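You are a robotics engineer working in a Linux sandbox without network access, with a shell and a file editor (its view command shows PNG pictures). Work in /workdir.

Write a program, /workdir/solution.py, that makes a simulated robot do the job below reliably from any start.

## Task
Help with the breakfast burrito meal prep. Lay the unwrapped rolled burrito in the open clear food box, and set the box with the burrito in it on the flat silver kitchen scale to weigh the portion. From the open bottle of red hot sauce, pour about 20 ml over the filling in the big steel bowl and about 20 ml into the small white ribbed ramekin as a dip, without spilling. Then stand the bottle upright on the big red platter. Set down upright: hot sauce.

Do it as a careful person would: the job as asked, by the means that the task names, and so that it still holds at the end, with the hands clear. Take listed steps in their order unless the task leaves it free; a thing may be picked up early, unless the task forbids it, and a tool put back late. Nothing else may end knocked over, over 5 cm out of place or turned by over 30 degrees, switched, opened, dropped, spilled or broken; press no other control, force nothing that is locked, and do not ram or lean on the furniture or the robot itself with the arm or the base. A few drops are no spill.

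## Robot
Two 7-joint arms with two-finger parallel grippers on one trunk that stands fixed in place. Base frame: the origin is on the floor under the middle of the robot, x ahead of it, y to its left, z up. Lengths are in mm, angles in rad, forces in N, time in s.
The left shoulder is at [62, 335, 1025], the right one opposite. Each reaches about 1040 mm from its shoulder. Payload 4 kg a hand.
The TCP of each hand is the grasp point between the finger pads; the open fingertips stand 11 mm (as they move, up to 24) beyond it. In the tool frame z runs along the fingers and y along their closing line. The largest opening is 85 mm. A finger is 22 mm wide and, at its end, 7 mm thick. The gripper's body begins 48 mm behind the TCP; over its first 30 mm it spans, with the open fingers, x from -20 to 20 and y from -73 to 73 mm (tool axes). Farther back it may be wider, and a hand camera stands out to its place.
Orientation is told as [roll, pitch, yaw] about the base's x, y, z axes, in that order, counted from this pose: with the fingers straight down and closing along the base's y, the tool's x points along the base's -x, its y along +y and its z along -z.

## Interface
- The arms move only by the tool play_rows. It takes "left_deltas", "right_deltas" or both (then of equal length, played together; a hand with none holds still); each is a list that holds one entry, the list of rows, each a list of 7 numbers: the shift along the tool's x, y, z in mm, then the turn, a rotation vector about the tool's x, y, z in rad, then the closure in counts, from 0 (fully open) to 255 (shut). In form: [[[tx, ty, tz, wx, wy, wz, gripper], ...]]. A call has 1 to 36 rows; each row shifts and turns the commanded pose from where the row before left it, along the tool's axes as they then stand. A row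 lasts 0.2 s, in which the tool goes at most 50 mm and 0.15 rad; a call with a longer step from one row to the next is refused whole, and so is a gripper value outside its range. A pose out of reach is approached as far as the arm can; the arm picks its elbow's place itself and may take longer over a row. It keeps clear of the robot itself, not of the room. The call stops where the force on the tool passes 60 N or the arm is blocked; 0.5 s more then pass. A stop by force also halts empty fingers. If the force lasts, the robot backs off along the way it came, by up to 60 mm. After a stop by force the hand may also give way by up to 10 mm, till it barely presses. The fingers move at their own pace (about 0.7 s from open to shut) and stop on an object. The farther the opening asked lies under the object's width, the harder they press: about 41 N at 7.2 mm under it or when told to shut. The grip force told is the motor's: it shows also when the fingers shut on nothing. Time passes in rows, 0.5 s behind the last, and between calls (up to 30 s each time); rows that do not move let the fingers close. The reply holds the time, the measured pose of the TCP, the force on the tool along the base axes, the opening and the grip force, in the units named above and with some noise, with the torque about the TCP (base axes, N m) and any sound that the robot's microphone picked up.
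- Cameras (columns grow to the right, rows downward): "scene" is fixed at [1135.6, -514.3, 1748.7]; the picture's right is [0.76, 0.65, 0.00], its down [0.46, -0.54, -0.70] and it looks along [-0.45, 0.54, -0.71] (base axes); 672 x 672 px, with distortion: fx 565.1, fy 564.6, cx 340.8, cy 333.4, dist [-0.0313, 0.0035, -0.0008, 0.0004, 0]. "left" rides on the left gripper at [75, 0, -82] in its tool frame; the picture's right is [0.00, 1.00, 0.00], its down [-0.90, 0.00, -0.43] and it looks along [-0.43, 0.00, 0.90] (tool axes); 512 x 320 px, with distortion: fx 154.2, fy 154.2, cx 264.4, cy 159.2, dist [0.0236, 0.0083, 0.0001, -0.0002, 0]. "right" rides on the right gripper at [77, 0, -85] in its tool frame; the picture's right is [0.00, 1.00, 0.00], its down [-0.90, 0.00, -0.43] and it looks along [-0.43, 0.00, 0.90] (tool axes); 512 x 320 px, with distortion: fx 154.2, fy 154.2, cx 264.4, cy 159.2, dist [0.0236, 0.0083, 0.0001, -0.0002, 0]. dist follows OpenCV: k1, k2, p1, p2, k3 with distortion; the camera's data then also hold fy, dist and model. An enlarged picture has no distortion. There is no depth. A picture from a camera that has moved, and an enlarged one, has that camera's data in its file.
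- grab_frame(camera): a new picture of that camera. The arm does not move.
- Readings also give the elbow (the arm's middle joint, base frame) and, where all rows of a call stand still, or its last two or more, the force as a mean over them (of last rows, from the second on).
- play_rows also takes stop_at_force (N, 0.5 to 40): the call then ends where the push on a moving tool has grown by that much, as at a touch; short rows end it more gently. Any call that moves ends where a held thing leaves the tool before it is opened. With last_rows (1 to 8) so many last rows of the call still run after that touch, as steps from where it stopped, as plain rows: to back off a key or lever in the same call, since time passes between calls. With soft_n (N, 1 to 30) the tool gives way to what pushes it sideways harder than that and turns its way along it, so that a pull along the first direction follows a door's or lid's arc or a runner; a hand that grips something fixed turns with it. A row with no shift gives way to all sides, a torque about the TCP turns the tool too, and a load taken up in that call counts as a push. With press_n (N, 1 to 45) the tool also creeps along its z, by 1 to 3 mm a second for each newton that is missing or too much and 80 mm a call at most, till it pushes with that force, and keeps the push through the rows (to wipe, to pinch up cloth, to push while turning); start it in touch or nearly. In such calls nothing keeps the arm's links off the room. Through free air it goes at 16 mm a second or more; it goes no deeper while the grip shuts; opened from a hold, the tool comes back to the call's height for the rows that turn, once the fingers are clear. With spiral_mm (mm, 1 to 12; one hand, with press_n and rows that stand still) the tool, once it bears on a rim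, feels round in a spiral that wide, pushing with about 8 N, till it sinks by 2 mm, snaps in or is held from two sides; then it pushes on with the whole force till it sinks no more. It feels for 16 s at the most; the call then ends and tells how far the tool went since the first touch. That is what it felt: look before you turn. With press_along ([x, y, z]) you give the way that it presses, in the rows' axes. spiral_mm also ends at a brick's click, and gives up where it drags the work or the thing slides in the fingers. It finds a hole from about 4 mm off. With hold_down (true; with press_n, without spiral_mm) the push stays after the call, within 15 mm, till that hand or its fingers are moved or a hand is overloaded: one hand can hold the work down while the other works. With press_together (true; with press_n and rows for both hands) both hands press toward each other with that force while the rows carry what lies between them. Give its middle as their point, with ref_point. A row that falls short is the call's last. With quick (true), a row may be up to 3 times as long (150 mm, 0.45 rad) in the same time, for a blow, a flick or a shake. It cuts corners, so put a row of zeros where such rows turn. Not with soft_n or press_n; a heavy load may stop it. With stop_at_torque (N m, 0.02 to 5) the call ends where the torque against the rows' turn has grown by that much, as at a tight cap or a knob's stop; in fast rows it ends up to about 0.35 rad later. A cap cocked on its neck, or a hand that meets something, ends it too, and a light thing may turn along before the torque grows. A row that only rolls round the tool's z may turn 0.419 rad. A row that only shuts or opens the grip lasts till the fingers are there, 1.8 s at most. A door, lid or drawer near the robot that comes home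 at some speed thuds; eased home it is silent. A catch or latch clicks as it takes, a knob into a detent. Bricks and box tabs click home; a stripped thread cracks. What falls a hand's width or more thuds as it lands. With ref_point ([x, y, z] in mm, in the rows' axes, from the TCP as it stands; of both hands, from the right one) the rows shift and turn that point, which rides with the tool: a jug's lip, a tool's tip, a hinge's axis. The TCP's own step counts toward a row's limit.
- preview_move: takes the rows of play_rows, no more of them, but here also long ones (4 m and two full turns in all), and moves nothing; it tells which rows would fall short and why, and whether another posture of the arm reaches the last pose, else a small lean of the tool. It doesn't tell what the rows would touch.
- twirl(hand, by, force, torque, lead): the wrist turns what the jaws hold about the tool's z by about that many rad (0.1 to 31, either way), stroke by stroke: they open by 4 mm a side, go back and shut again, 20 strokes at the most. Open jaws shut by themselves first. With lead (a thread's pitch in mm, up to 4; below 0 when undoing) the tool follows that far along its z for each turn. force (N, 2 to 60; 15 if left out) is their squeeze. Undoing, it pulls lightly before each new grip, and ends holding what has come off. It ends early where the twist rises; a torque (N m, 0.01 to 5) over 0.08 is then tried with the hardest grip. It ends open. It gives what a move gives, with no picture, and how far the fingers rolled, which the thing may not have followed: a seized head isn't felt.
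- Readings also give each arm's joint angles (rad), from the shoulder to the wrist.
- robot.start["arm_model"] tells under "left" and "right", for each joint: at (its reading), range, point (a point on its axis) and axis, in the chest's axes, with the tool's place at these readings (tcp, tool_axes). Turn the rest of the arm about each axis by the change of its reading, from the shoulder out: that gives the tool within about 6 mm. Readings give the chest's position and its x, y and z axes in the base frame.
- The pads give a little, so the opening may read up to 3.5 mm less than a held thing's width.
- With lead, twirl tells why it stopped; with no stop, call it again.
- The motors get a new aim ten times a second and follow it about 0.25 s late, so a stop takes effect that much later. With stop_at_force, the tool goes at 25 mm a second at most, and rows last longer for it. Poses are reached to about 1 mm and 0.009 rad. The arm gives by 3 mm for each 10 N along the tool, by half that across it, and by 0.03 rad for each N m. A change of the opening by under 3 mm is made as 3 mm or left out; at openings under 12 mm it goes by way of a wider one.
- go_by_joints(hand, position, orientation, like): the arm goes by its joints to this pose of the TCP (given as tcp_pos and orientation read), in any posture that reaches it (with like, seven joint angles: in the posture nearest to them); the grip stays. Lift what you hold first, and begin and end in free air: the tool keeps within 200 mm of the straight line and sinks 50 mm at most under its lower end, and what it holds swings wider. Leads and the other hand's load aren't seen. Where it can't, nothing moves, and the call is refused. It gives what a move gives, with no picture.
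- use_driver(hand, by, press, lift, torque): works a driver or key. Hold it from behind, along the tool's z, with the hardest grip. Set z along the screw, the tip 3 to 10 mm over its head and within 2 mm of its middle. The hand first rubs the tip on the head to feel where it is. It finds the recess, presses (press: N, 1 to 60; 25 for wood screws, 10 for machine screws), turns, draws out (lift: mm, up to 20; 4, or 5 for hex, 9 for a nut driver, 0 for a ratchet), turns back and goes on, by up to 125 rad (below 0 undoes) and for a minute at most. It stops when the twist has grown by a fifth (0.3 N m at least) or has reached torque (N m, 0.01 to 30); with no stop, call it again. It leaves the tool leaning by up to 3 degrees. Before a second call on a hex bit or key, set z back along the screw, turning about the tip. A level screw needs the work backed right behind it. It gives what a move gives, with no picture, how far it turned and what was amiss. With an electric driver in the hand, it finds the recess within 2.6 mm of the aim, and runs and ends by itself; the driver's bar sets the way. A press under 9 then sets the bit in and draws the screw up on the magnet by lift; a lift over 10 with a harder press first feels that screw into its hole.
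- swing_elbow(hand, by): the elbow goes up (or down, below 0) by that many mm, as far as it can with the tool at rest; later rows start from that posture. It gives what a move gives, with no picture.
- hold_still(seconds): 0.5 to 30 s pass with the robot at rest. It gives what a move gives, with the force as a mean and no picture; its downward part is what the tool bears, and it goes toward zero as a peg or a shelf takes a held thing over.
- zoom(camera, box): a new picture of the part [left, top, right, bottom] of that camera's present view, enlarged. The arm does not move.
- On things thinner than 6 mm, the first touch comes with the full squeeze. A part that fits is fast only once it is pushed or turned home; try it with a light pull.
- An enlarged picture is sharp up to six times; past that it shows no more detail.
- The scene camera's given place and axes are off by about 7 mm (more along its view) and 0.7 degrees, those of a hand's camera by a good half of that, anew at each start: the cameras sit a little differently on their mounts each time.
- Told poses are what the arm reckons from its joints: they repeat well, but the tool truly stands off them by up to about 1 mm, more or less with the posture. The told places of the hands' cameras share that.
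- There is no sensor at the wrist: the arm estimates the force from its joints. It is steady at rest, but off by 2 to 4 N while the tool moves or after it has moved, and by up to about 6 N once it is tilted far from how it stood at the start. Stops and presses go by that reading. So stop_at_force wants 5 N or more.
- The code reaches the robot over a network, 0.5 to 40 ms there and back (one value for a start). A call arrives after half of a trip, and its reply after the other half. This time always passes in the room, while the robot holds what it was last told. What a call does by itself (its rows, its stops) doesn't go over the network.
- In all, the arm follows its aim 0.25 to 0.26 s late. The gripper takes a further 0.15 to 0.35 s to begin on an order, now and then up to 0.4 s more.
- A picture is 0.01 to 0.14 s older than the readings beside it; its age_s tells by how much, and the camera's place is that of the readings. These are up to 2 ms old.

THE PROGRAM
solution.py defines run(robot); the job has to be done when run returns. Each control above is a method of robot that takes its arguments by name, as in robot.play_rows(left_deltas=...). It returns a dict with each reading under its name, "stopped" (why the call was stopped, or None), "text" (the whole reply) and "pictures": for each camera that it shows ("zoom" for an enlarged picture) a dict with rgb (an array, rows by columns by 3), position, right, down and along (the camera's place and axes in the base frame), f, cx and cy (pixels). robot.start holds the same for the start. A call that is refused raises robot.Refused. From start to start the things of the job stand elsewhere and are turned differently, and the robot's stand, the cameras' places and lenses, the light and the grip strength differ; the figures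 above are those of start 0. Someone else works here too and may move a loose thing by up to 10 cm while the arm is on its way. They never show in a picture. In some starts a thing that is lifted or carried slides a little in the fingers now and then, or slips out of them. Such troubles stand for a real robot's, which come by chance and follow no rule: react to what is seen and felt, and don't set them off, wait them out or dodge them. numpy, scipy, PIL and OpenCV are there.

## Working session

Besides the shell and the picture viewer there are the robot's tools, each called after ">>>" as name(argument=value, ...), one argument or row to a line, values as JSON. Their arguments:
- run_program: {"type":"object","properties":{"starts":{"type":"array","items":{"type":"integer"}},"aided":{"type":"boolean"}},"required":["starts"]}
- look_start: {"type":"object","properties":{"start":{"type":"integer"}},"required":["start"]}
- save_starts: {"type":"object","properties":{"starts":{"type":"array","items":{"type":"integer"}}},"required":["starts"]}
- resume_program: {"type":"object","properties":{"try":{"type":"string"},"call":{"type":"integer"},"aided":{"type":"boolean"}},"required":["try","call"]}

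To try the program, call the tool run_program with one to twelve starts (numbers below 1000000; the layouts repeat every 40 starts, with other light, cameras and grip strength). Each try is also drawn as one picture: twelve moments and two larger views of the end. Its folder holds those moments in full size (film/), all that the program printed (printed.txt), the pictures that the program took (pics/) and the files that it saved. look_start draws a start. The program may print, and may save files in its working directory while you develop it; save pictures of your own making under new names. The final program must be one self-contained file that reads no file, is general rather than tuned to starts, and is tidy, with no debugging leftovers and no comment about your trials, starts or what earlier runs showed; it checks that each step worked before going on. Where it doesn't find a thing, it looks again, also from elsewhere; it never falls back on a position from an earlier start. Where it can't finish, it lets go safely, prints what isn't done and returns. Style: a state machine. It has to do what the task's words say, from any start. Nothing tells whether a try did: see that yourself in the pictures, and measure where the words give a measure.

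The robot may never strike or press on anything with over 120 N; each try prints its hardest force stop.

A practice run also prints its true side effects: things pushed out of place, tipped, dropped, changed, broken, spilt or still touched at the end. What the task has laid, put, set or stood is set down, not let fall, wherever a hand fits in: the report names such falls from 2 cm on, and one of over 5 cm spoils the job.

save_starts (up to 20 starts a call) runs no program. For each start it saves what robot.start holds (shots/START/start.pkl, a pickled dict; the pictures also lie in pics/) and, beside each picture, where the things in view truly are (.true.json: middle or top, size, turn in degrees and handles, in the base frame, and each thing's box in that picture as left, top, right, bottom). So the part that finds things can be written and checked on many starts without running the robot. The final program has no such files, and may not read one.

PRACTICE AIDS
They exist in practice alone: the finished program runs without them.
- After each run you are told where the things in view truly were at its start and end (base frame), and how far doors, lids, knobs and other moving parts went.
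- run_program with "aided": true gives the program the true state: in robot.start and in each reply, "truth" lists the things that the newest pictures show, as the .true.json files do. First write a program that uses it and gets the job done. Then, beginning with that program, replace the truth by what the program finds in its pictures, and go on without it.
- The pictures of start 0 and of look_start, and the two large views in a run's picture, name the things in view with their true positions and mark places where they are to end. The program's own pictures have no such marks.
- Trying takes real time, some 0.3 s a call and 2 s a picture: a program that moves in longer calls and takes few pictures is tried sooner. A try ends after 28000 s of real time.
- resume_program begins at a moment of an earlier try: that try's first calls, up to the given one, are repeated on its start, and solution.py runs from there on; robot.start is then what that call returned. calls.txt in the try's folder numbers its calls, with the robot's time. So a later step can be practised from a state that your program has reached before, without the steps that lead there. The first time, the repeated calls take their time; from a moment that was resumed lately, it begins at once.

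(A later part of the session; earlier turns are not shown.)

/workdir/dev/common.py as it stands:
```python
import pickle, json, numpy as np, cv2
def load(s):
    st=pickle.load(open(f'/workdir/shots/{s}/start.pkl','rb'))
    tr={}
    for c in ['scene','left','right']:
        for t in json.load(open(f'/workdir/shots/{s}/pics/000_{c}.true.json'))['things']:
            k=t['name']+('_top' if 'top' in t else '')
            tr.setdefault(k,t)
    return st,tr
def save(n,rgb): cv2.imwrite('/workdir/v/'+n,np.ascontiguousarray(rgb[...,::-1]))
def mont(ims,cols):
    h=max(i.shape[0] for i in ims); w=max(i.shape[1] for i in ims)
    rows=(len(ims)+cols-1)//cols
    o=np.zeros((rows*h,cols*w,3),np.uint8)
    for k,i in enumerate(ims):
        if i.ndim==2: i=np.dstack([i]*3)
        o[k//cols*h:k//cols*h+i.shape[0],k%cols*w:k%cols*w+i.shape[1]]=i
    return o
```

View /workdir/v/a.png

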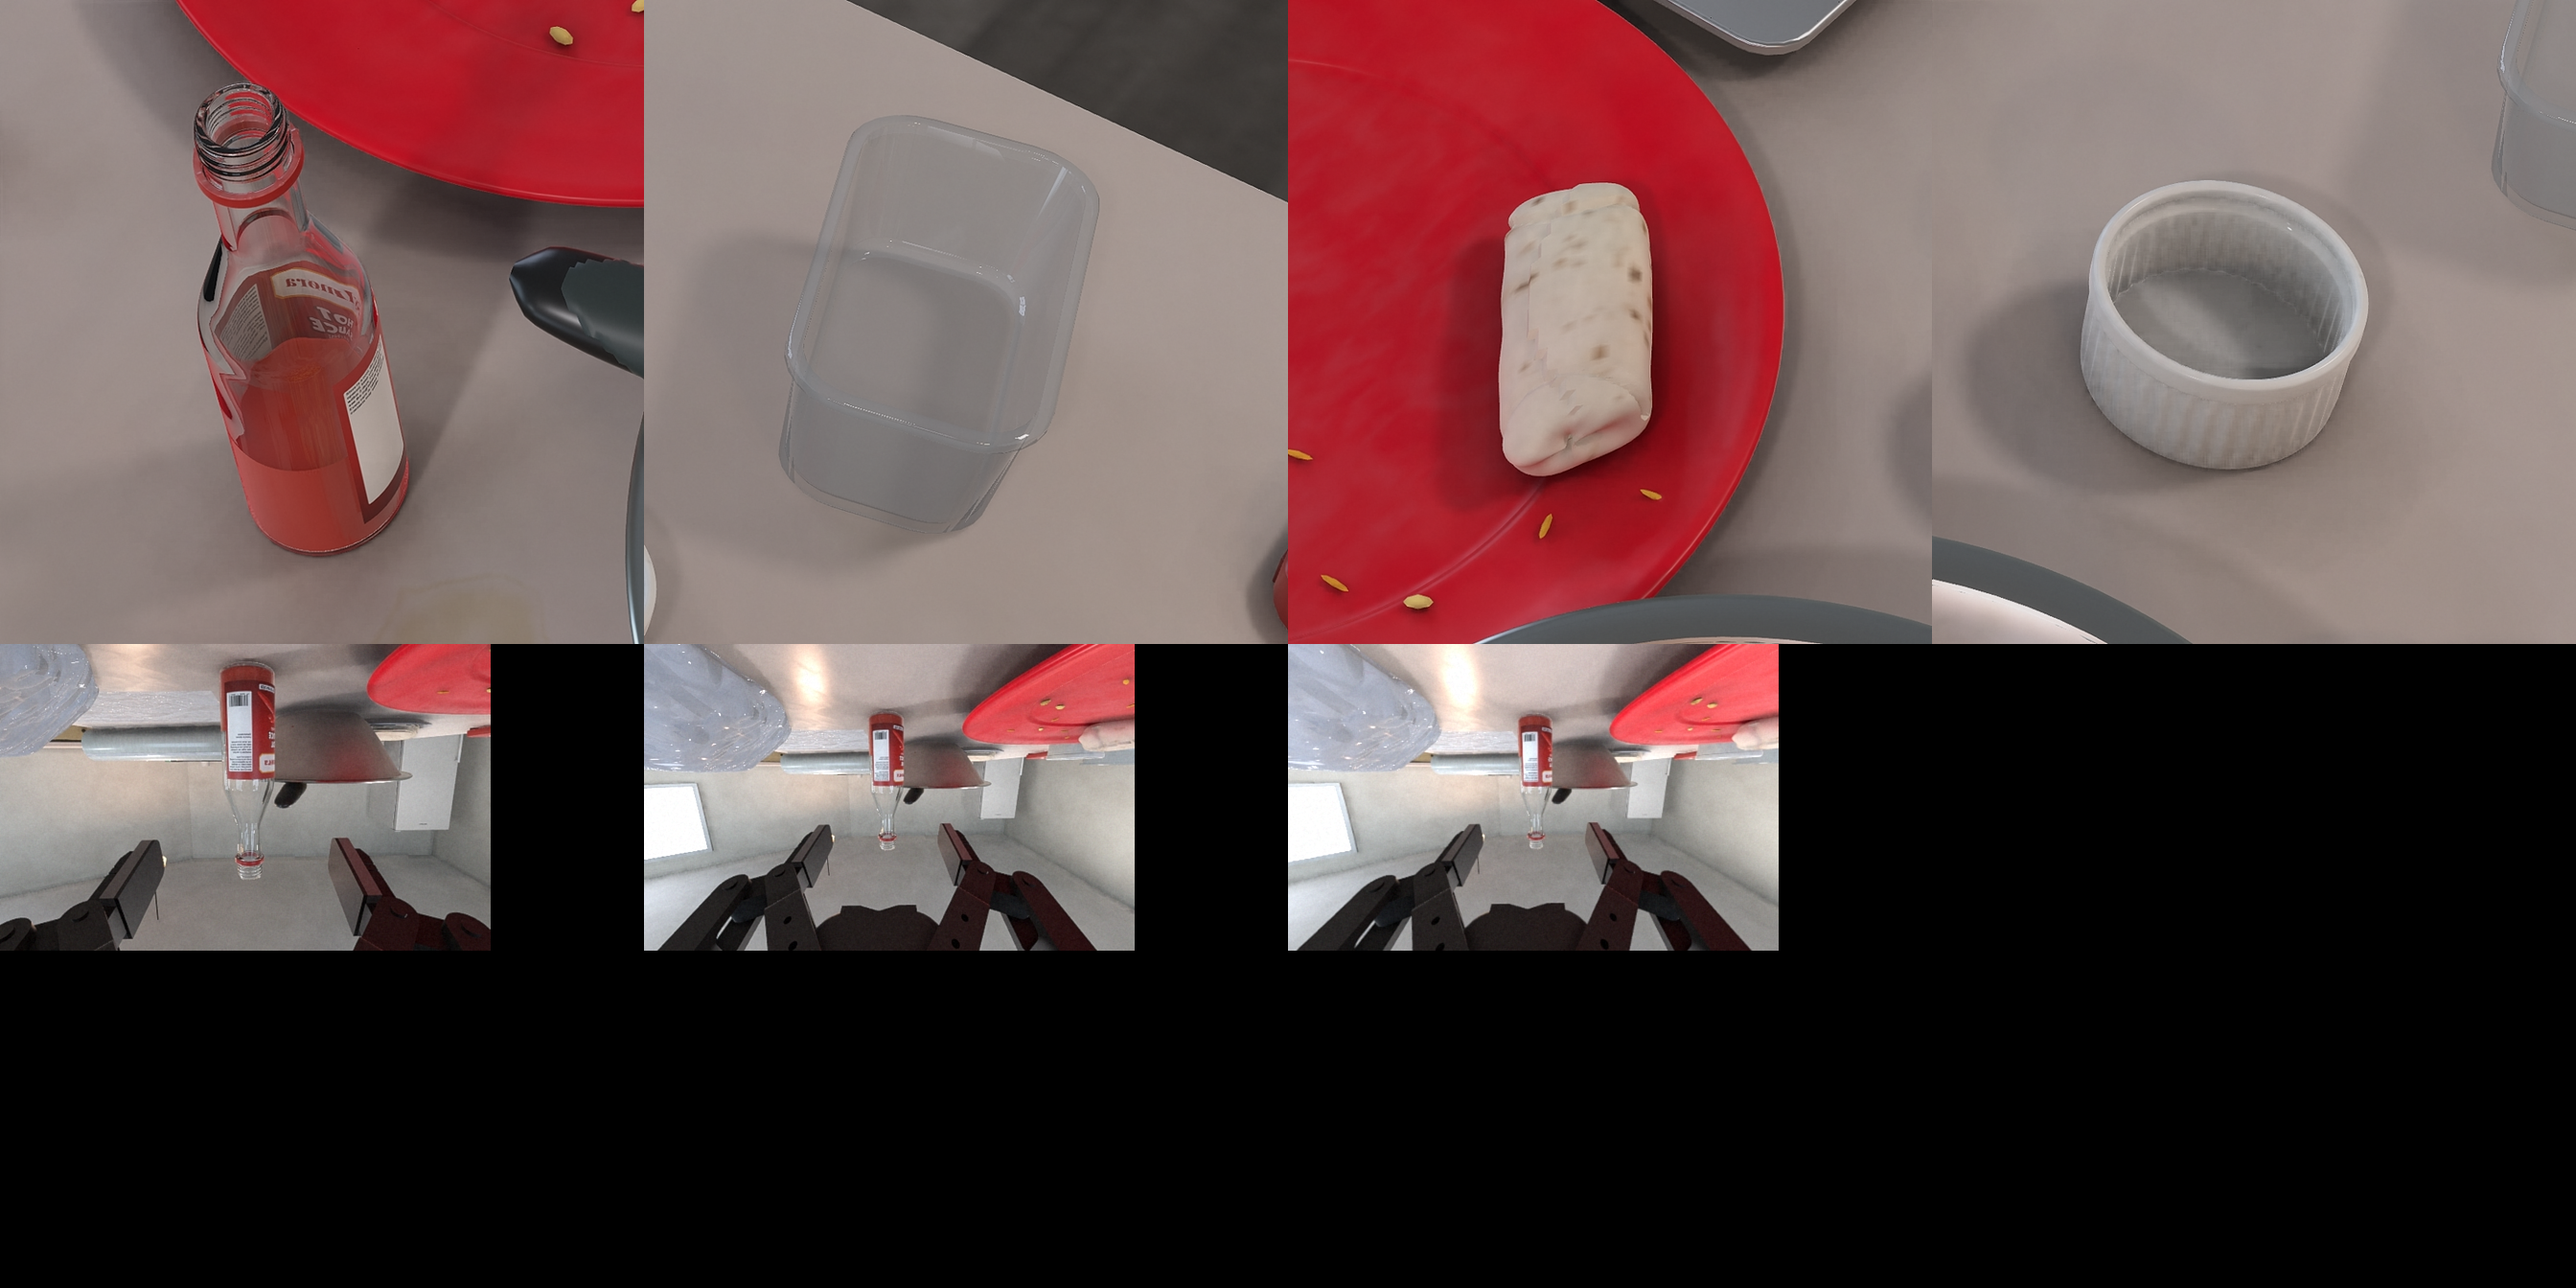

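```bash
cd /workdir/dev; cat > kin_test.py <<'E'
from common import *
from scipy.spatial.transform import Rotation as Rot
np.set_printoptions(precision=3,suppress=True,linewidth=150)
def fk(m,q):
    R=np.eye(3);t=np.zeros(3);P=[];A=[]
    for i in range(7):
        p=np.array(m['point'][i]);a=np.array(m['axis'][i])
        P.append(R@p+t);A.append(R@a)
        r=Rot.from_rotvec(a*(q[i]-m['at'][i])).as_matrix()
        t=R@(p-r@p)+t;R=R@r
    return np.array(P),np.array(A),R@np.array(m['tcp'])+t,R@np.array(m['tool_axes']).T
for s in (0,12):
  st,tr=load(s)
  for h in ('left','right'):
    P,A,t,R=fk(st['arm_model'][h],np.zeros(7)); print(h);print(np.hstack([P,A]));print(t);print(R)
st,tr=load(0)
print(fk(st['arm_model']['right'],[0.117, 0.41, -0.134, 2.431, 2.861, 1.028, 0.141]))
S={'L':np.array([60,330]),'R':np.array([60,-330])}
for s in range(40):
    st,tr=load(s)
    print(s,' '.join('%s %4d/%4d'%(n[:6],*[np.linalg.norm(np.array(tr[n]['centre'][:2])-S[k]) for k in 'LR']) for n in ['rolled burrito','food box','hot sauce bottle','steel mixing bowl','ramekin']))
E
python3 kin_test.py
```

```text
left
[[  60.     330.    -128.4      0.       0.      -1.   ]
 [  59.974  335.408    0.       0.       1.       0.   ]
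 [  60.018  341.75   210.387    0.      -0.       1.   ]
 [  59.977  335.376  420.711   -0.       1.       0.   ]
 [  59.89   329.009  629.162    0.      -0.       1.   ]
 [  59.97   328.798  735.144   -0.       1.       0.   ]
 [  60.027  328.606  902.544   -0.      -0.       1.   ]]
[  60.097  328.597 1044.644]
[[-1.  0. -0.]
 [-0. -1. -0.]
 [-0. -0.  1.]]
right
[[  60.    -330.    -128.4      0.       0.       1.   ]
 [  60.056 -335.382    0.      -0.       1.       0.   ]
 [  59.988 -341.721  210.387    0.       0.      -1.   ]
 [  59.932 -335.373  420.73    -0.       1.      -0.   ]
 [  59.953 -328.974  629.169    0.       0.      -1.   ]
 [  59.923 -328.781  735.163   -0.       1.      -0.   ]
 [  59.906 -328.622  902.663    0.      -0.      -1.   ]]
[  59.851 -328.567 1044.663]
[[-1.  0. -0.]
 [-0. -1.  0.]
 [-0.  0.  1.]]
left
[[  60.     330.    -128.4      0.       0.      -1.   ]
 [  60.006  335.401    0.       0.       1.       0.   ]
 [  60.05   341.736  210.401   -0.       0.       1.   ]
 [  60.028  335.371  420.795    0.       1.      -0.   ]
 [  59.981  329.052  629.178   -0.       0.       1.   ]
 [  60.005  328.853  735.113    0.       1.      -0.   ]
 [  59.968  328.685  902.614   -0.       0.       1.   ]]
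[  60.015  328.679 1044.614]
[[-1. -0. -0.]
 [ 0. -1.  0.]
 [-0.  0.  1.]]
right
[[  60.    -330.    -128.4      0.       0.       1.   ]
 [  60.003 -335.326    0.       0.       1.       0.   ]
 [  59.974 -341.814  210.4      0.      -0.      -1.   ]
 [  59.975 -335.318  420.782   -0.       1.       0.   ]
 [  59.936 -328.962  629.186    0.      -0.      -1.   ]
 [  59.997 -328.782  735.128   -0.       1.      -0.   ]
 [  60.001 -328.655  902.528    0.       0.      -1.   ]]
[  59.969 -328.646 1044.628]
[[-1.  0. -0.]
 [-0. -1. -0.]
 [-0. -0.  1.]]
(array([[  60.   , -330.   , -128.4  ],
       [  60.684, -335.339,    0.   ],
       [ 144.648, -331.852,  192.979],
       [ 226.358, -315.918,  386.251],
       [ 282.896, -284.612,  187.981],
       [ 312.398, -272.037,   86.954],
       [ 474.176, -271.168,   43.556]]), array([[ 0.   ,  0.   ,  1.   ],
       [-0.117,  0.993,  0.   ],
       [-0.396, -0.046, -0.917],
       [-0.237,  0.97 ,  0.053],
       [-0.279, -0.12 ,  0.953],
       [-0.03 , -0.991, -0.134],
       [-0.966, -0.006,  0.259]]), array([ 611.319, -270.352,    6.742]), array([[-0.259, -0.007,  0.966],
       [-0.004,  1.   ,  0.006],
       [-0.966, -0.002, -0.259]]))
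0 rolled  704/ 769 food b  866/1117 hot sa  893/ 663 steel  1018/ 910 rameki  833/ 958
1 rolled  688/ 796 food b  927/1132 hot sa  814/ 606 steel   995/ 921 rameki  830/ 955
2 rolled  920/ 540 food b  995/ 785 hot sa  956/ 356 steel  1207/ 683 rameki 1186/ 843
3 rolled  751/ 812 food b  773/1005 hot sa  875/ 642 steel  1062/ 959 rameki  899/ 970
4 rolled  751/ 812 food b  810/1062 hot sa  850/ 626 steel  1062/ 959 rameki  909/ 964
5 rolled  704/ 769 food b  825/1125 hot sa  892/ 621 steel  1018/ 910 rameki  911/1093
6 rolled  772/ 702 food b  745/ 912 hot sa  982/ 595 steel  1097/ 894 rameki  973/1039
7 rolled  688/ 796 food b  801/1106 hot sa  852/ 625 steel   995/ 921 rameki  825/ 959
8 rolled  736/ 838 food b  816/1142 hot sa  821/ 609 steel  1040/ 969 rameki  888/ 993
9 rolled  674/ 826 food b  789/1189 hot sa  768/ 600 steel   974/ 934 rameki  826/1030
10 rolled  723/ 866 food b  805/1115 hot sa  822/ 632 steel  1020/ 982 rameki  893/1051
11 rolled  674/ 826 food b  794/1120 hot sa  818/ 630 steel   974/ 934 rameki  887/1073
12 rolled  515/ 927 food b  672/1245 hot sa  716/ 878 steel   840/1145 rameki  787/1281
13 rolled  688/ 796 food b  800/1075 hot sa  784/ 592 steel   995/ 921 rameki  848/ 988
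14 rolled  515/ 927 food b  646/1225 hot sa  733/ 843 steel   840/1145 rameki  772/1265
15 rolled  674/ 826 food b  845/1189 hot sa  851/ 667 steel   974/ 934 rameki  814/1077
16 rolled  751/ 812 food b  893/1108 hot sa  892/ 673 steel  1062/ 959 rameki  888/ 985
17 rolled  688/ 796 food b  840/1158 hot sa  830/ 585 steel   995/ 921 rameki  839/ 950
18 rolled  704/ 769 food b  873/1105 hot sa  847/ 609 steel  1018/ 910 rameki  911/1048
19 rolled  688/ 796 food b  871/1155 hot sa  868/ 636 steel   995/ 921 rameki  895/1070
20 rolled  724/ 744 food b  887/1131 hot sa  865/ 568 steel  1042/ 902 rameki  881/ 967
21 rolled  688/ 796 food b  792/1153 hot sa  803/ 605 steel   995/ 921 rameki  864/1025
22 rolled  724/ 744 food b  880/1120 hot sa  886/ 549 steel  1042/ 902 rameki  899/ 996
23 rolled  688/ 796 food b  891/1090 hot sa  801/ 566 steel   995/ 921 rameki  839/ 950
24 rolled  674/ 826 food b  874/1180 hot sa  812/ 651 steel   974/ 934 rameki  845/ 975
25 rolled  688/ 796 food b  781/1035 hot sa  886/ 661 steel   995/ 921 rameki  854/ 944
26 rolled  674/ 826 food b  755/1160 hot sa  804/ 618 steel   974/ 934 rameki  803/1083
27 rolled  674/ 826 food b  772/1162 hot sa  643/ 476 steel   974/ 934 rameki  873/1064
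28 rolled  704/ 769 food b  852/1061 hot sa  859/ 600 steel  1018/ 910 rameki  854/ 949
29 rolled  688/ 796 food b  817/1138 hot sa  762/ 569 steel   995/ 921 rameki  861/1029
30 rolled  688/ 796 food b  922/1124 hot sa  825/ 587 steel   995/ 921 rameki  867/ 961
31 rolled  688/ 796 food b  823/1094 hot sa  762/ 569 steel   995/ 921 rameki  937/1088
32 rolled  724/ 744 food b  762/1030 hot sa  889/ 550 steel  1042/ 902 rameki  950/1049
33 rolled  929/ 512 food b 1103/ 897 hot sa 1061/ 433 steel  1223/ 679 rameki 1212/ 859
34 rolled  688/ 796 food b  780/1106 hot sa  782/ 555 steel   995/ 921 rameki  832/1072
35 rolled  704/ 769 food b  828/1042 hot sa  818/ 572 steel  1018/ 910 rameki  872/ 944
36 rolled  724/ 744 food b  887/1137 hot sa  946/ 648 steel  1042/ 902 rameki  929/1059
37 rolled  688/ 796 food b  909/1085 hot sa  856/ 661 steel   995/ 921 rameki  839/ 950
38 rolled  724/ 744 food b  764/ 961 hot sa  841/ 561 steel  1042/ 902 rameki  963/1060
39 rolled  920/ 540 food b 1016/ 858 hot sa  983/ 381 steel  1207/ 683 rameki 1181/ 866
```

```bash
cd /workdir; cat > dev/basic.py <<'E'
import numpy as np, cv2, pickle, time
from scipy.spatial.transform import Rotation as Rot
np.set_printoptions(precision=3,suppress=True,linewidth=160)
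R0=np.diag([-1.,1.,-1.]); Z=np.array([0,0,1.]); rad=np.radians; deg=np.degrees
def rot(ax,a): return Rot.from_rotvec(np.asarray(ax,float)*a).as_matrix()
def heading(a): return np.array([np.cos(a),np.sin(a),0.])
def pose(r,h):
    return np.array(r[h+'_tcp_pos'],float), Rot.from_euler('xyz',r[h+'_orientation']).as_matrix()@R0
def project(c,P):
    P=np.asarray(P,float)-c['position']
    x=P@c['right']/(P@c['along']); y=P@c['down']/(P@c['along'])
    if c.get('dist') is not None:
        k1,k2,p1,p2,k3=c['dist']; r2=x*x+y*y; g=1+k1*r2+k2*r2*r2+k3*r2**3
        x,y=x*g+2*p1*x*y+p2*(r2+2*x*x), y*g+p1*(r2+2*y*y)+2*p2*x*y
    return np.stack([c['cx']+c['f']*x,c['cy']+c.get('fy',c['f'])*y],-1)
def toolR(az,down,flip=False):
    "tool z along heading az, pitched down; camera on top/outside unless flip"
    z=heading(az)*np.cos(down)-Z*np.sin(down); y=-heading(az+np.pi/2)*(-1 if flip else 1)
    return np.stack([np.cross(y,z),y,z],1)
def ik(h,p,R,branch=None):
    s=1 if h=='left' else -1
    W=p-309.5*R[:,2]-[60,330*s,1025]
    az=np.arctan2(W[1],W[0]); r=np.hypot(W[0],W[1]); d=np.linalg.norm(W)
    q4=np.arccos(np.clip((d*d-420.8**2-314.4**2)/(2*420.8*314.4),-1,1))
    q2=np.arctan2(r,W[2])-np.arctan2(314.4*np.sin(q4),420.8+314.4*np.cos(q4))
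    M=(rot(Z,az)@rot([0,1,0],q2+q4)).T@R@rot(Z,np.pi)
    a,b,c=Rot.from_matrix(M).as_euler('ZYZ')
    w=lambda x:(x+np.pi)%(2*np.pi)-np.pi
    if branch is None: branch=1 if abs(a)<np.pi/2 else -1
    if branch<0: a,b,c=w(a+np.pi),-b,w(c+np.pi)
    return np.array([-s*az,q2,0,q4,s*a,b,s*c])
class Dev:
    def __init__(s,robot):
        s.r=robot; s.last=robot.start; s.g={h:0 for h in('left','right')}; s.scene=robot.start['pictures'].get('scene') if 'pictures' in robot.start else None; s.log=[]
    def pose(s,h): return pose(s.last,h)
    def rows(s,h,way,step=40,turn=.12,ease=True):
        way=[s.pose(h)]+list(way)
        rv=[Rot.from_matrix(a[1].T@b[1]).as_rotvec() for a,b in zip(way,way[1:])]
        L=np.array([max(np.linalg.norm(b[0]-a[0])/step,np.linalg.norm(v)/turn,1e-6) for a,b,v in zip(way,way[1:],rv)])
        cum=np.r_[0,np.cumsum(L)]; n=int(np.ceil(cum[-1]))+(2 if ease and cum[-1]>.3 else 0)
        w=np.minimum(1,np.minimum(np.arange(1,n+1),np.arange(n,0,-1))/3.) if ease else np.ones(n)
        u=np.cumsum(w)/w.sum()*cum[-1]; out=[]; p,R=way[0]
        for x in u:
            i=min(len(L)-1,np.searchsorted(cum,x)-1); t=(x-cum[i])/L[i]
            p1=way[i][0]+t*(way[i+1][0]-way[i][0]); R1=way[i][1]@Rot.from_rotvec(rv[i]*t).as_matrix()
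            out.append([*map(float,R.T@(p1-p)),*map(float,Rot.from_matrix(R.T@R1).as_rotvec()),s.g[h]]); p,R=p1,R1
        return out
    def play(s,h,rows,**k):
        for i in range(0,len(rows),36):
            s.last=s.r.play_rows(**{h+'_deltas':[rows[i:i+36]]},**k)
            if s.last['stopped']: print('STOP',s.last['stopped']); break
    def move(s,h,*way,step=40,turn=.12,**k):
        s.play(h,s.rows(h,way,step,turn),**k); s.rep(h,way[-1])
    def rep(s,h,t=None):
        p,R=s.pose(h); r=s.last
        e='' if t is None else 'err %s %s'%(np.round(p-t[0],1),np.round(deg(Rot.from_matrix(R@t[1].T).as_rotvec()),2))
        print('t%.1f'%r['time'],h,p,e,'q',np.round(r[h+'_joint angles'],2),'F',r[h+'_contact_force'],'w',r[h+'_width'],r[h+'_gripper_force'],[l for l in r['text'].split('\n') if 'sound' in l or 'heard' in l])
    def joints(s,h,p,R,branch=None):
        q=ik(h,p,R,branch); print('like',np.round(q,2))
        s.last=s.r.go_by_joints(hand=h,position=list(map(float,p)),orientation=list(map(float,Rot.from_matrix(R@R0.T).as_euler('xyz'))),like=list(map(float,q))); s.rep(h,(p,R))
    def grip(s,h,c):
        s.g[h]=c; s.play(h,[[0,0,0,0,0,0,c]]); s.rep(h)
    def keep(s,c,tag):
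        c=dict(c); c['tag']=tag; c['read']={k:v for k,v in s.last.items() if k not in('pictures','text','arm_model')}; s.log.append(c); return c
    def zoom(s,cam,P,half,tag=''):
        c=s.scene if cam=='scene' else s.camnow(cam)
        u,v=project(c,P); k=max(c['f']*half/((np.asarray(P)-c['position'])@c['along']),56 if cam=='scene' else 27)
        W,H=(672,672) if cam=='scene' else (512,320); kx=k*W/H
        u=np.clip(u,kx,W-kx); v=np.clip(v,k,H-k)
        r=s.r.zoom(camera=cam,box=[int(max(0,u-kx)),int(max(0,v-k)),int(min(W,u+kx)),int(min(H,v+k))])
        c=s.keep(r['pictures']['zoom'],tag); c['truth']=r.get('truth'); return c
    def camnow(s,h):
        p,R=s.pose(h)
        return dict(position=p+R@[76,0,-83],right=R@[0,1,0],down=R@[-.903,0,-.43],along=R@[-.43,0,.903],f=154.2,cx=264.4,cy=159.2)
    def frame(s,cam,tag=''):
        r=s.r.grab_frame(camera=cam); c=s.keep(r['pictures'][cam],tag); c['truth']=r.get('truth'); return c
    def dump(s): pickle.dump(s.log,open('log.pkl','wb'))
def things(r): return {t['name']+('_top' if 'top' in t else ''):t for t in r['truth']}
E
cat dev/basic.py > solution.py; cat >> solution.py <<'E'
def run(robot):
    d=Dev(robot); T=things(robot.start); h='left'
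    b=np.array(T['hot sauce bottle']['centre']); b[2]=910
    d.joints('right',np.array([330,-520,1250.]),toolR(-.6,rad(90),True))
    az=rad(-30); R=toolR(az,rad(15)); H=85
    g=b+Z*H
    d.joints(h,g-R[:,2]*120+Z*100,R)
    d.move(h,(g-R[:,2]*90,R)); d.frame(h,'pre')
    d.move(h,(g,R),step=20); d.move(h,(g,R))
    d.grip(h,255); d.frame(h,'held')
    p,R=d.pose(h); off=R.T@(b-p); ax=R.T@Z; print(off,ax)
    d.move(h,(p+Z*60,R))
    sc=np.array(T['kitchen scale pan_top']['top'])
    R2=toolR(rad(-10),rad(15))
    d.move(h,(sc+Z*60-R2@off+[60,-150,0],R2),(sc+Z*60-R2@off,R2))
    d.move(h,(sc+Z*8-R2@off,R2)); d.move(h,(sc-Z*1-R2@off,R2),step=3)
    d.grip(h,0); d.last=robot.hold_still(seconds=1); d.zoom('scene',sc+[-50,0,50],100,'weigh')
    d.frame(h,'onscale')
    d.grip(h,255)
    p,R=d.pose(h); d.move(h,(p+Z*60,R))
    d.dump()
E
cat > dev/show.py <<'E'
import sys,glob
from common import *
run=sorted(glob.glob('/workdir/runs/'+sys.argv[1]+'*'))[0]
L=pickle.load(open(run+'/log.pkl','rb'))
cols=int(sys.argv[2]) if len(sys.argv)>2 else 4
sel=eval(sys.argv[3]) if len(sys.argv)>3 else range(len(L))
W=int(sys.argv[4]) if len(sys.argv)>4 else 512
ims=[]
for i in sel:
    im=L[i]['rgb']; im=cv2.resize(im,(W,W*im.shape[0]//im.shape[1]),interpolation=cv2.INTER_AREA)
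    cv2.putText(im,'%d %s'%(i,L[i]['tag']),(4,18),0,.6,(0,255,0),2); ims.append(im)
save('a.png',mont(ims,cols))
E
```

```text
(no output)
```

>>> run_program(
  starts=[0],
  aided=true,
)

```text
start 0: the program ran to its end; ended at 46 s after 18 calls; force stops 0; side effects: hot sauce is still touched; picture: runs/004_start0/film.png
truly, at the start (base frame, mm): rolled burrito middle [716.0, 72.0, 932.0]; food box top [925.0, 377.0, 914.0], turned -73.0 degrees; food box middle [925.0, 377.0, 940.0], turned -73.0 degrees; kitchen scale pan top [598.0, 310.0, 928.0], turned -90.0 degrees; hot sauce bottle middle [721.0, -271.0, 1001.0], turned -163.0 degrees; steel mixing bowl middle [954.0, -157.0, 963.0], turned 180.0 degrees; ramekin middle [878.0, 170.0, 933.0], turned -174.0 degrees; red platter top [614.0, -19.0, 914.0], turned 180.0 degrees; kitchen scale tare button middle [494.0, 255.0, 929.0], slid to -0.0 (shut 0.0, open 2.0); lid middle [550.0, -280.0, 919.0], turned 180.0 degrees; red platter middle [614.0, 1.0, 922.0], turned 180.0 degrees; kitchen scale middle [580.0, 310.0, 919.0], turned -90.0 degrees
truly, at the end (base frame, mm): rolled burrito middle [716.0, 72.0, 932.0]; food box top [925.0, 377.0, 914.0], turned -73.0 degrees; food box middle [925.0, 377.0, 940.0], turned -73.0 degrees; kitchen scale pan top [598.0, 310.0, 928.0], turned -90.0 degrees; hot sauce bottle middle [596.0, 310.0, 1020.0], turned -145.0 degrees; steel mixing bowl middle [954.0, -157.0, 963.0], turned 180.0 degrees; ramekin middle [878.0, 170.0, 933.0], turned -174.0 degrees; red platter top [614.0, -19.0, 914.0], turned 180.0 degrees; kitchen scale middle [580.0, 310.0, 919.0], turned -90.0 degrees; kitchen scale tare button middle [494.0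, 255.0, 929.0], slid to -0.0 (shut 0.0, open 2.0); red platter middle [614.0, 1.0, 922.0], turned 180.0 degrees; freezer bag middle [622.0, -505.0, 927.0]; wrapped burrito middle [658.0, -461.0, 953.0]
truly, parts that move: kitchen scale tare button slides from 0 (shut) to 2 (open) mm: -0 at the start, -0 to -0 on the way, -0 at the end
like [-0.61  0.09  0.    1.11 -0.    1.95 -3.13]
t16.7 right [ 329.7 -519.8 1249.5] err [-0.3  0.2 -0.5] [-0.03  0.16 -0.11] q [-0.09  0.09  0.61  1.12 -0.05  1.95 -3.06] F [0.0, 0.1, 0.2] w 85.1 0.1 []
like [ 0.92  0.58  0.    1.56 -0.95 -0.47  0.79]
t24.2 left [ 620.7 -212.7 1126.1] err [0.1 0.3 0. ] [ 0.03 -0.15 -0.19] q [ 0.9   0.58 -0.03  1.56 -0.94 -0.48  0.79] F [1.6, -0.1, -4.2] w 85.1 0.1 []
t25.8 left [ 645.6 -227.6 1018.1] err [-0.1 -0.1 -0.2] [ 0.05 -0.03  0.34] q [ 0.84  0.8  -0.1   1.56 -0.69 -0.65  0.55] F [-1.4, -0.9, -2.5] w 85.1 0.1 []
t27.7 left [ 721.  -271.2  994.3] err [ 0.  -0.2 -0.7] [ 0.12 -0.   -0.07] q [ 0.82  0.98 -0.04  1.21 -0.75 -0.47  0.64] F [-0.7, -0.7, -5.5] w 85.1 0.1 []
t28.4 left [ 720.8 -271.2  995.6] err [-0.2 -0.2  0.6] [ 0.12  0.06 -0.12] q [ 0.82  0.98 -0.04  1.21 -0.75 -0.47  0.64] F [0.2, -0.5, -3.2] w 85.1 0.0 []
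t30.4 left [ 720.7 -271.3  995.7]  q [ 0.82  0.98 -0.04  1.21 -0.75 -0.47  0.64] F [1.4, 0.4, -3.4] w 44.5 39.9 []
[-82.66   -0.793  22.613] [ 0.965  0.004 -0.263]
t31.9 left [ 720.2 -271.  1055.7] err [-0.5  0.3  0. ] [-0.05 -0.04  0.12] q [ 0.87  0.89  0.06  1.18 -0.94 -0.35  0.78] F [-0.5, -1.2, -4.4] w 44.5 40.5 []
t36.0 left [ 597.8  309.9 1073. ] err [ 0.4  0.6 -0.7] [ 0.02 -0.12 -0.01] q [-0.18  0.25 -0.05  2.42  0.39 -0.86 -0.16] F [0.7, 0.2, -4.4] w 44.2 39.7 []
t37.3 left [ 597.9  309.5 1020.8] err [ 0.5  0.2 -0.9] [ 0.03 -0.24 -0.01] q [-0.16  0.44 -0.04  2.49  0.32 -1.1  -0.06] F [-0.3, -0.5, -3.7] w 43.5 38.9 []
t38.8 left [ 597.8  309.1 1013. ] err [ 0.4 -0.2  0.3] [-0.27  0.1   0.03] q [-0.16  0.46 -0.04  2.49  0.32 -1.12 -0.05] F [-1.0, -0.1, -4.5] w 43.5 39.2 []
t40.6 left [ 597.7  309.  1013.2]  q [-0.16  0.45 -0.04  2.49  0.32 -1.11 -0.05] F [0.9, 0.1, -3.7] w 84.8 0.0 []
t44.4 left [ 597.6  309.2 1013.4]  q [-0.16  0.46 -0.04  2.49  0.32 -1.12 -0.05] F [0.0, -0.4, -3.1] w 44.2 40.7 []
STOP stopped in row 4 (left hand): the held thing left the tool; the commanded pose is now the measured one
t45.7 left [ 597.7  309.1 1072.2] err [ 0.1 -0.1 -1.2] [-0.07 -0.22 -0.05] q [-0.18  0.25 -0.06  2.42  0.38 -0.86 -0.16] F [-0.1, 1.5, -2.7] w 21.1 13.3 []
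```

```bash
cd /workdir/dev; python3 show.py 004 2 "range(4)" 672; cat ../runs/004_start0/calls.txt | tr '\n' ';'
```

```text
1 16.7 s go_by_joints;2 24.2 s go_by_joints;3 25.8 s play_rows;4 25.8 s grab_frame;5 27.7 s play_rows;6 28.4 s play_rows;7 30.4 s play_rows;8 30.5 s grab_frame;9 31.9 s play_rows;10 36.0 s play_rows;11 37.3 s play_rows;12 38.8 s play_rows;13 40.6 s play_rows;14 42.1 s hold_still;15 42.1 s zoom;16 42.2 s grab_frame;17 44.4 s play_rows;18 45.7 s play_rows;
```

View /workdir/v/a.png

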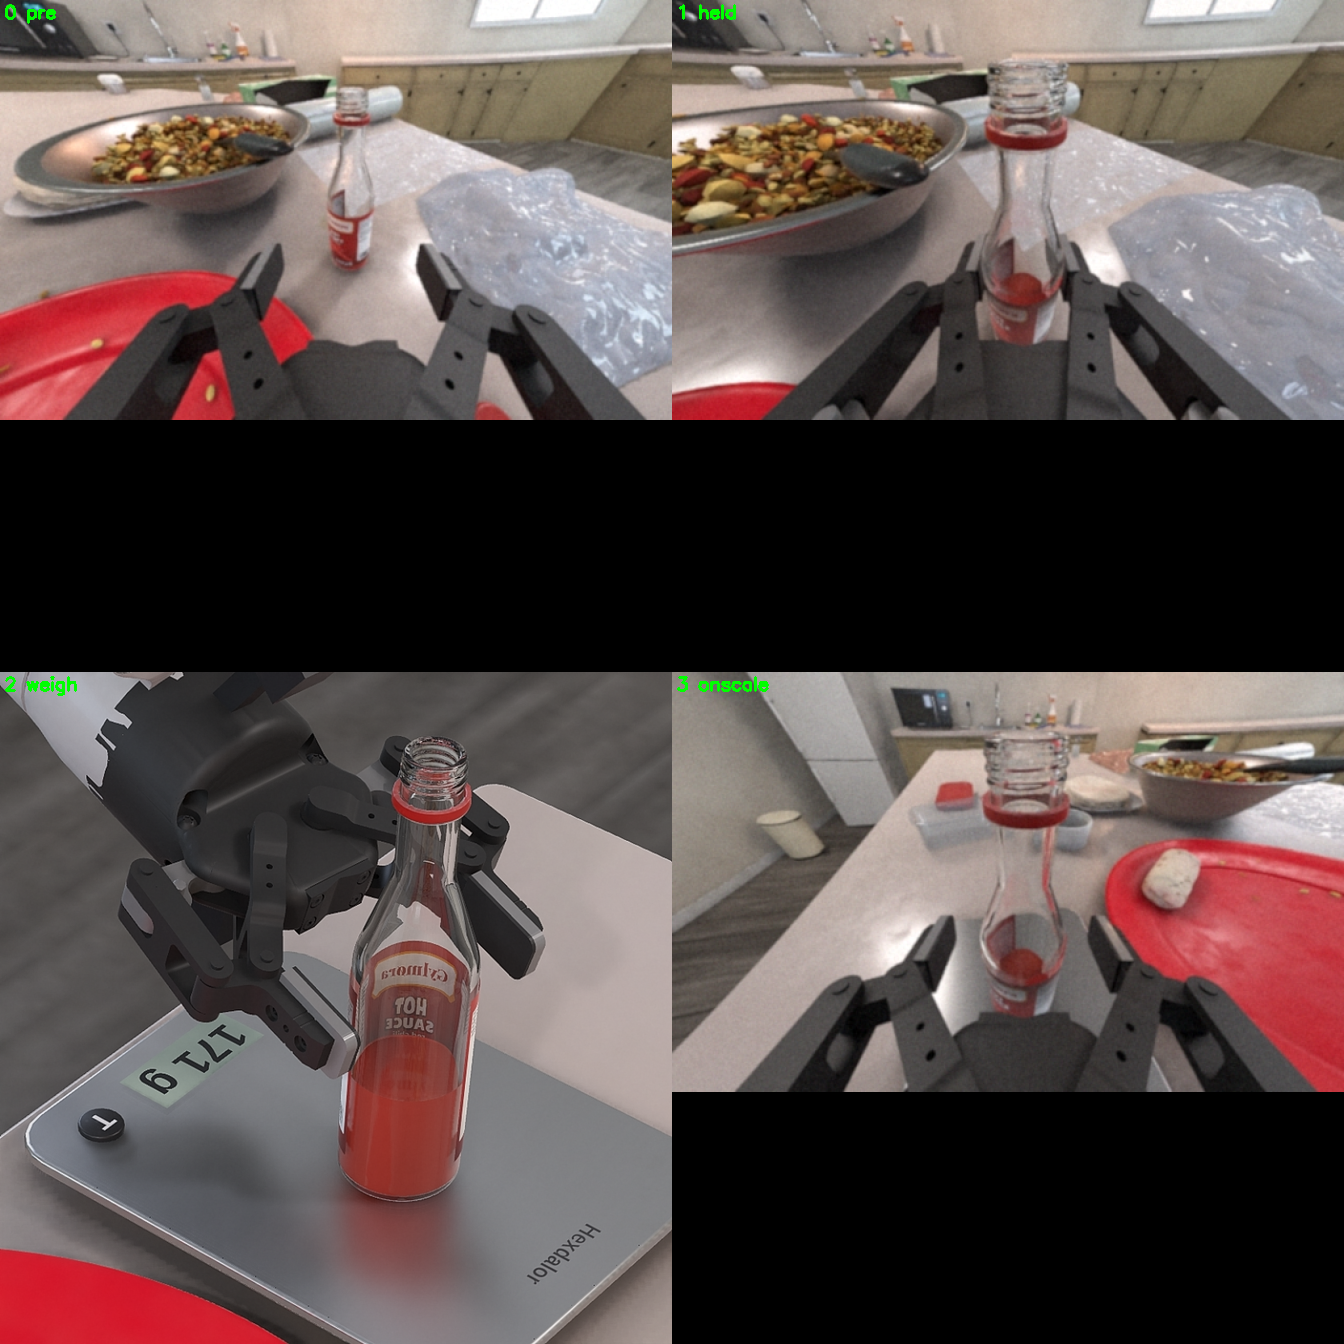

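View /workdir/runs/004_start0/film.png

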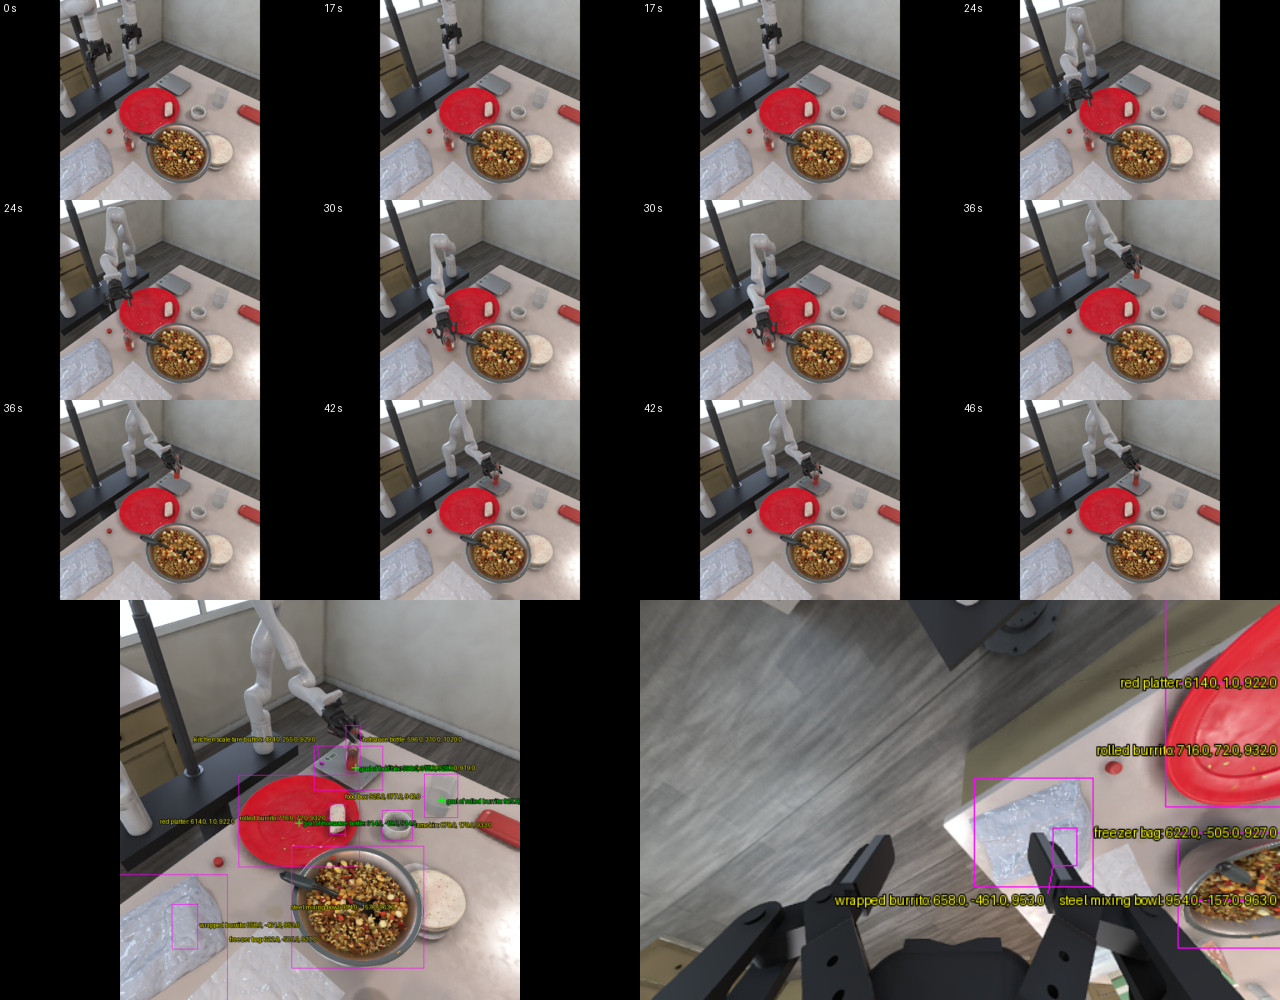

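```bash
cd /workdir; cat >> dev/basic.py <<'E'
def pour_pose(M,psi,th,beta,gam,m):
    R=rot(heading(psi+np.pi/2),th)@toolR(psi+beta,gam)
    return M-R@m,R
def weigh(d,h,gam,H,tag):
    sc=np.array([598,310,928.]); R2=toolR(rad(-10),gam)
    p,R=d.pose(h)
    d.move(h,(sc+Z*(H+70),R2),(sc+Z*(H+12),R2)); d.move(h,(sc+Z*(H-1),R2),step=4)
    d.grip(h,0); d.zoom('scene',sc+[-50,0,50],100,tag)
def pick(d,h):
    p,R=d.pose(h)
    for k in range(3):
        d.grip(h,255); d.move(h,(p+Z*15,R),step=8)
        if not d.last['stopped'] and d.last[h+'_width']>42: d.move(h,(p+Z*70,R))
        if not d.last['stopped'] and d.last[h+'_width']>42: return
        d.grip(h,0); d.move(h,(p,R))
E
cat dev/basic.py > solution.py; cat >> solution.py <<'E'
def run(robot):
    d=Dev(robot); h='left'; d.scene=robot.grab_frame(camera='scene')['pictures']['scene']; d.last=robot.hold_still(seconds=.5)
    gam=rad(15); H=75
    p,R=d.pose(h); d.move(h,(np.array([596.5,310,928+H]),R))
    pick(d,h)
    m=toolR(0,gam).T@(Z*(183-H))
    ram=np.array([878,170,910.]); psi=rad(-70); beta=rad(60)
    def P(th):
        t=rad(th); z=max(105,183*np.cos(t)+23*np.sin(t)+70)
        return pour_pose(ram-heading(psi)*8+Z*z,psi,t,beta,gam,m)
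    d.move(h,P(0)); d.frame(h,'0')
    d.move(h,*[P(t) for t in range(10,61,10)],turn=.08)
    for th in [60,70,74,78,80,82,83,84,85,86,87,88]:
        d.move(h,P(th),turn=.04); d.move(h,P(th)); 
        p,R=d.pose(h); tt=deg(np.arccos((R@m)[2]/np.linalg.norm(m)))
        d.zoom(h,p+R@m*.8,55,'%.2f'%tt); d.zoom('scene',ram+Z*70-heading(psi)*50,110,'%.2f'%tt)
    d.dump()
E
```

```text
(no output)
```

>>> resume_program(
  try="004_start0",
  call=16,
  aided=true,
)

```text
start 0: the program ran to its end; ended at 87 s after 62 calls; force stops 0; side effects: hot sauce tipped; hot sauce is still touched; picture: runs/005_start0/film.png
truly, at the start (base frame, mm): rolled burrito middle [716.0, 72.0, 932.0]; food box top [925.0, 377.0, 914.0], turned -73.0 degrees; food box middle [925.0, 377.0, 940.0], turned -73.0 degrees; kitchen scale pan top [598.0, 310.0, 928.0], turned -90.0 degrees; hot sauce bottle middle [721.0, -271.0, 1001.0], turned -163.0 degrees; steel mixing bowl middle [954.0, -157.0, 963.0], turned 180.0 degrees; ramekin middle [878.0, 170.0, 933.0], turned -174.0 degrees; red platter top [614.0, -19.0, 914.0], turned 180.0 degrees; kitchen scale tare button middle [494.0, 255.0, 929.0], slid to -0.0 (shut 0.0, open 2.0); lid middle [550.0, -280.0, 919.0], turned 180.0 degrees; red platter middle [614.0, 1.0, 922.0], turned 180.0 degrees; kitchen scale middle [580.0, 310.0, 919.0], turned -90.0 degrees
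truly, at the end (base frame, mm): rolled burrito middle [716.0, 72.0, 932.0]; food box top [925.0, 377.0, 914.0], turned -73.0 degrees; food box middle [925.0, 377.0, 940.0], turned -73.0 degrees; hot sauce bottle middle [859.0, 275.0, 1001.0], turned -158.0 degrees; steel mixing bowl middle [954.0, -157.0, 963.0], turned 180.0 degrees; ramekin middle [878.0, 170.0, 933.0], turned -174.0 degrees; red platter top [614.0, -19.0, 914.0], turned 180.0 degrees; kitchen scale middle [580.0, 310.0, 919.0], turned -90.0 degrees; lid middle [1150.0, 400.0, 923.0], turned 180.0 degrees; kitchen scale tare button middle [494.0, 255.0, 929.0], slid to -0.0 (shut 0.0, open 2.0); flour tortilla middle [1077.0, 13.0, 930.0], its own corners [[1016.0, -43.0, 927.0], [1134.0, -49.0, 932.0], [1138.0, 69.0, 936.0], [1018.0, 77.0, 930.0]], 100% lying open; red platter middle [614.0, 1.0, 922.0], turned 180.0 degrees; flour tortilla middle [1080.0, 15.0, 922.0], its own corners [[1159.0, 39.0, 931.0], [1054.0, 96.0, 930.0], [999.0, 1.0, 921.0], [1094.0, -68.0, 922.0]], 100% lying open; flour tortilla middle [1085.0, 15.0, 936.0], its own corners [[1161.0, 42.0, 945.0], [1056.0, 95.0, 942.0], [1006.0, -13.0, 932.0], [1114.0, -65.0, 935.0]], 100% lying open; flour tortilla middle [1080.0, 10.0, 937.0], its own corners [[1115.0, -67.0, 938.0], [1155.0, 44.0, 945.0], [1046.0, 86.0, 942.0], [1002.0, -25.0, 935.0]], 100% lying open; square plate middle [1067.0, 3.0, 919.0], turned 177.0 degrees
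truly, parts that move: kitchen scale tare button slides from 0 (shut) to 2 (open) mm: -0 at the start, -0 to -0 on the way, -0 at the end
]
t71.8 left [ 839.4  276.8 1018.1] err [0.3 0.  0. ] [-0.13 -0.29 -0.08] q [0.72 0.9  0.84 1.26 0.26 0.44 0.38] F [0.2, 3.0, -5.4] w 44.5 39.4 []
t72.9 left [ 838.7  277.6 1015.4] err [-0.2  0.1 -0.3] [-0.29  0.27  0.03] q [0.72 0.92 0.84 1.24 0.27 0.47 0.4 ] F [0.7, 1.1, -3.8] w 44.5 39.5 []
t73.7 left [ 838.6  277.6 1015.9] err [-0.3  0.1  0.2] [ 0.08 -0.1   0.06] q [0.73 0.92 0.85 1.25 0.27 0.46 0.39] F [1.9, 2.4, -3.6] w 44.5 40.1 []
t74.8 left [ 839.   278.  1013.5] err [ 0.3 -0.   0.3] [0.04 0.07 0.06] q [0.73 0.93 0.85 1.23 0.28 0.48 0.4 ] F [1.2, 1.1, -4.8] w 44.5 40.2 []
t75.5 left [ 839.1  278.1 1013. ] err [ 0.4  0.1 -0.2] [0.04 0.07 0.06] q [0.73 0.93 0.85 1.23 0.28 0.48 0.4 ] F [1.3, 1.2, -4.8] w 44.5 40.2 []
t76.8 left [ 837.7  278.8 1011.7] err [-0.9  0.6 -0.3] [ 0.01  0.11 -0.05] q [0.74 0.94 0.86 1.23 0.29 0.49 0.4 ] F [1.1, 1.1, -3.2] w 44.5 40.5 []
t77.5 left [ 839.1  277.9 1013.1] err [ 0.5 -0.3  1.1] [ 0.29 -0.32  0.06] q [0.74 0.95 0.87 1.23 0.3  0.48 0.39] F [1.9, 3.4, -4.3] w 44.5 39.4 []
t78.7 left [ 838.6  278.7 1010.2] err [ 0.1  0.3 -0.5] [-0.28 -0.28 -0.06] q [0.74 0.95 0.87 1.23 0.3  0.49 0.39] F [1.2, 1.5, -5.0] w 44.5 40.5 []
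t79.5 left [ 838.   278.  1010.5] err [-0.5 -0.4 -0.2] [ 0.02  0.11 -0.06] q [0.74 0.95 0.86 1.22 0.3  0.5  0.4 ] F [1.5, 2.0, -3.5] w 44.5 40.1 []
t80.6 left [ 838.5  279.2 1009.9] err [0.  0.6 0.5] [ 0.08  0.01 -0.07] q [0.74 0.96 0.87 1.22 0.3  0.5  0.4 ] F [1.3, 3.1, -5.2] w 44.5 40.5 []
t81.3 left [ 838.8  277.8 1009.3] err [ 0.3 -0.8 -0.1] [-0.05 -0.01 -0.07] q [0.74 0.96 0.87 1.22 0.3  0.51 0.4 ] F [1.0, 2.4, -4.7] w 44.5 39.3 []
t82.5 left [ 838.6  279.7 1007.4] err [ 0.2  0.9 -0.8] [-0.31  0.29 -0.05] q [0.74 0.96 0.86 1.21 0.31 0.52 0.41] F [1.9, 2.0, -4.0] w 44.5 39.8 []
t83.2 left [ 838.2  278.4 1009.1] err [-0.2 -0.4  0.9] [ 0.33 -0.17  0.02] q [0.75 0.97 0.88 1.22 0.31 0.51 0.4 ] F [2.8, 1.5, -4.4] w 44.5 39.6 []
t84.4 left [ 838.7  277.9 1009.1] err [ 0.3 -1.  -0.2] [ 0.06  0.25 -0.08] q [0.74 0.97 0.87 1.2  0.32 0.53 0.42] F [1.1, 2.0, -4.1] w 44.5 40.4 []
t85.1 left [ 837.5  279.7 1009. ] err [-0.9  0.8 -0.3] [-0.06 -0.3   0.  ] q [0.75 0.97 0.88 1.22 0.32 0.52 0.4 ] F [2.5, 1.5, -4.5] w 44.5 40.3 []
t86.3 left [ 839.2  279.  1011.5] err [0.9 0.1 0.3] [-0.34  0.13  0.14] q [0.74 0.97 0.87 1.19 0.32 0.55 0.42] F [1.2, 2.4, -5.2] w 44.5 39.9 []
t87.0 left [ 837.8  279.1 1011.1] err [-0.5  0.2 -0.1] [0.4  0.14 0.05] q [0.75 0.97 0.88 1.2  0.33 0.55 0.42] F [0.4, 2.2, -5.0] w 44.5 40.3 []
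```

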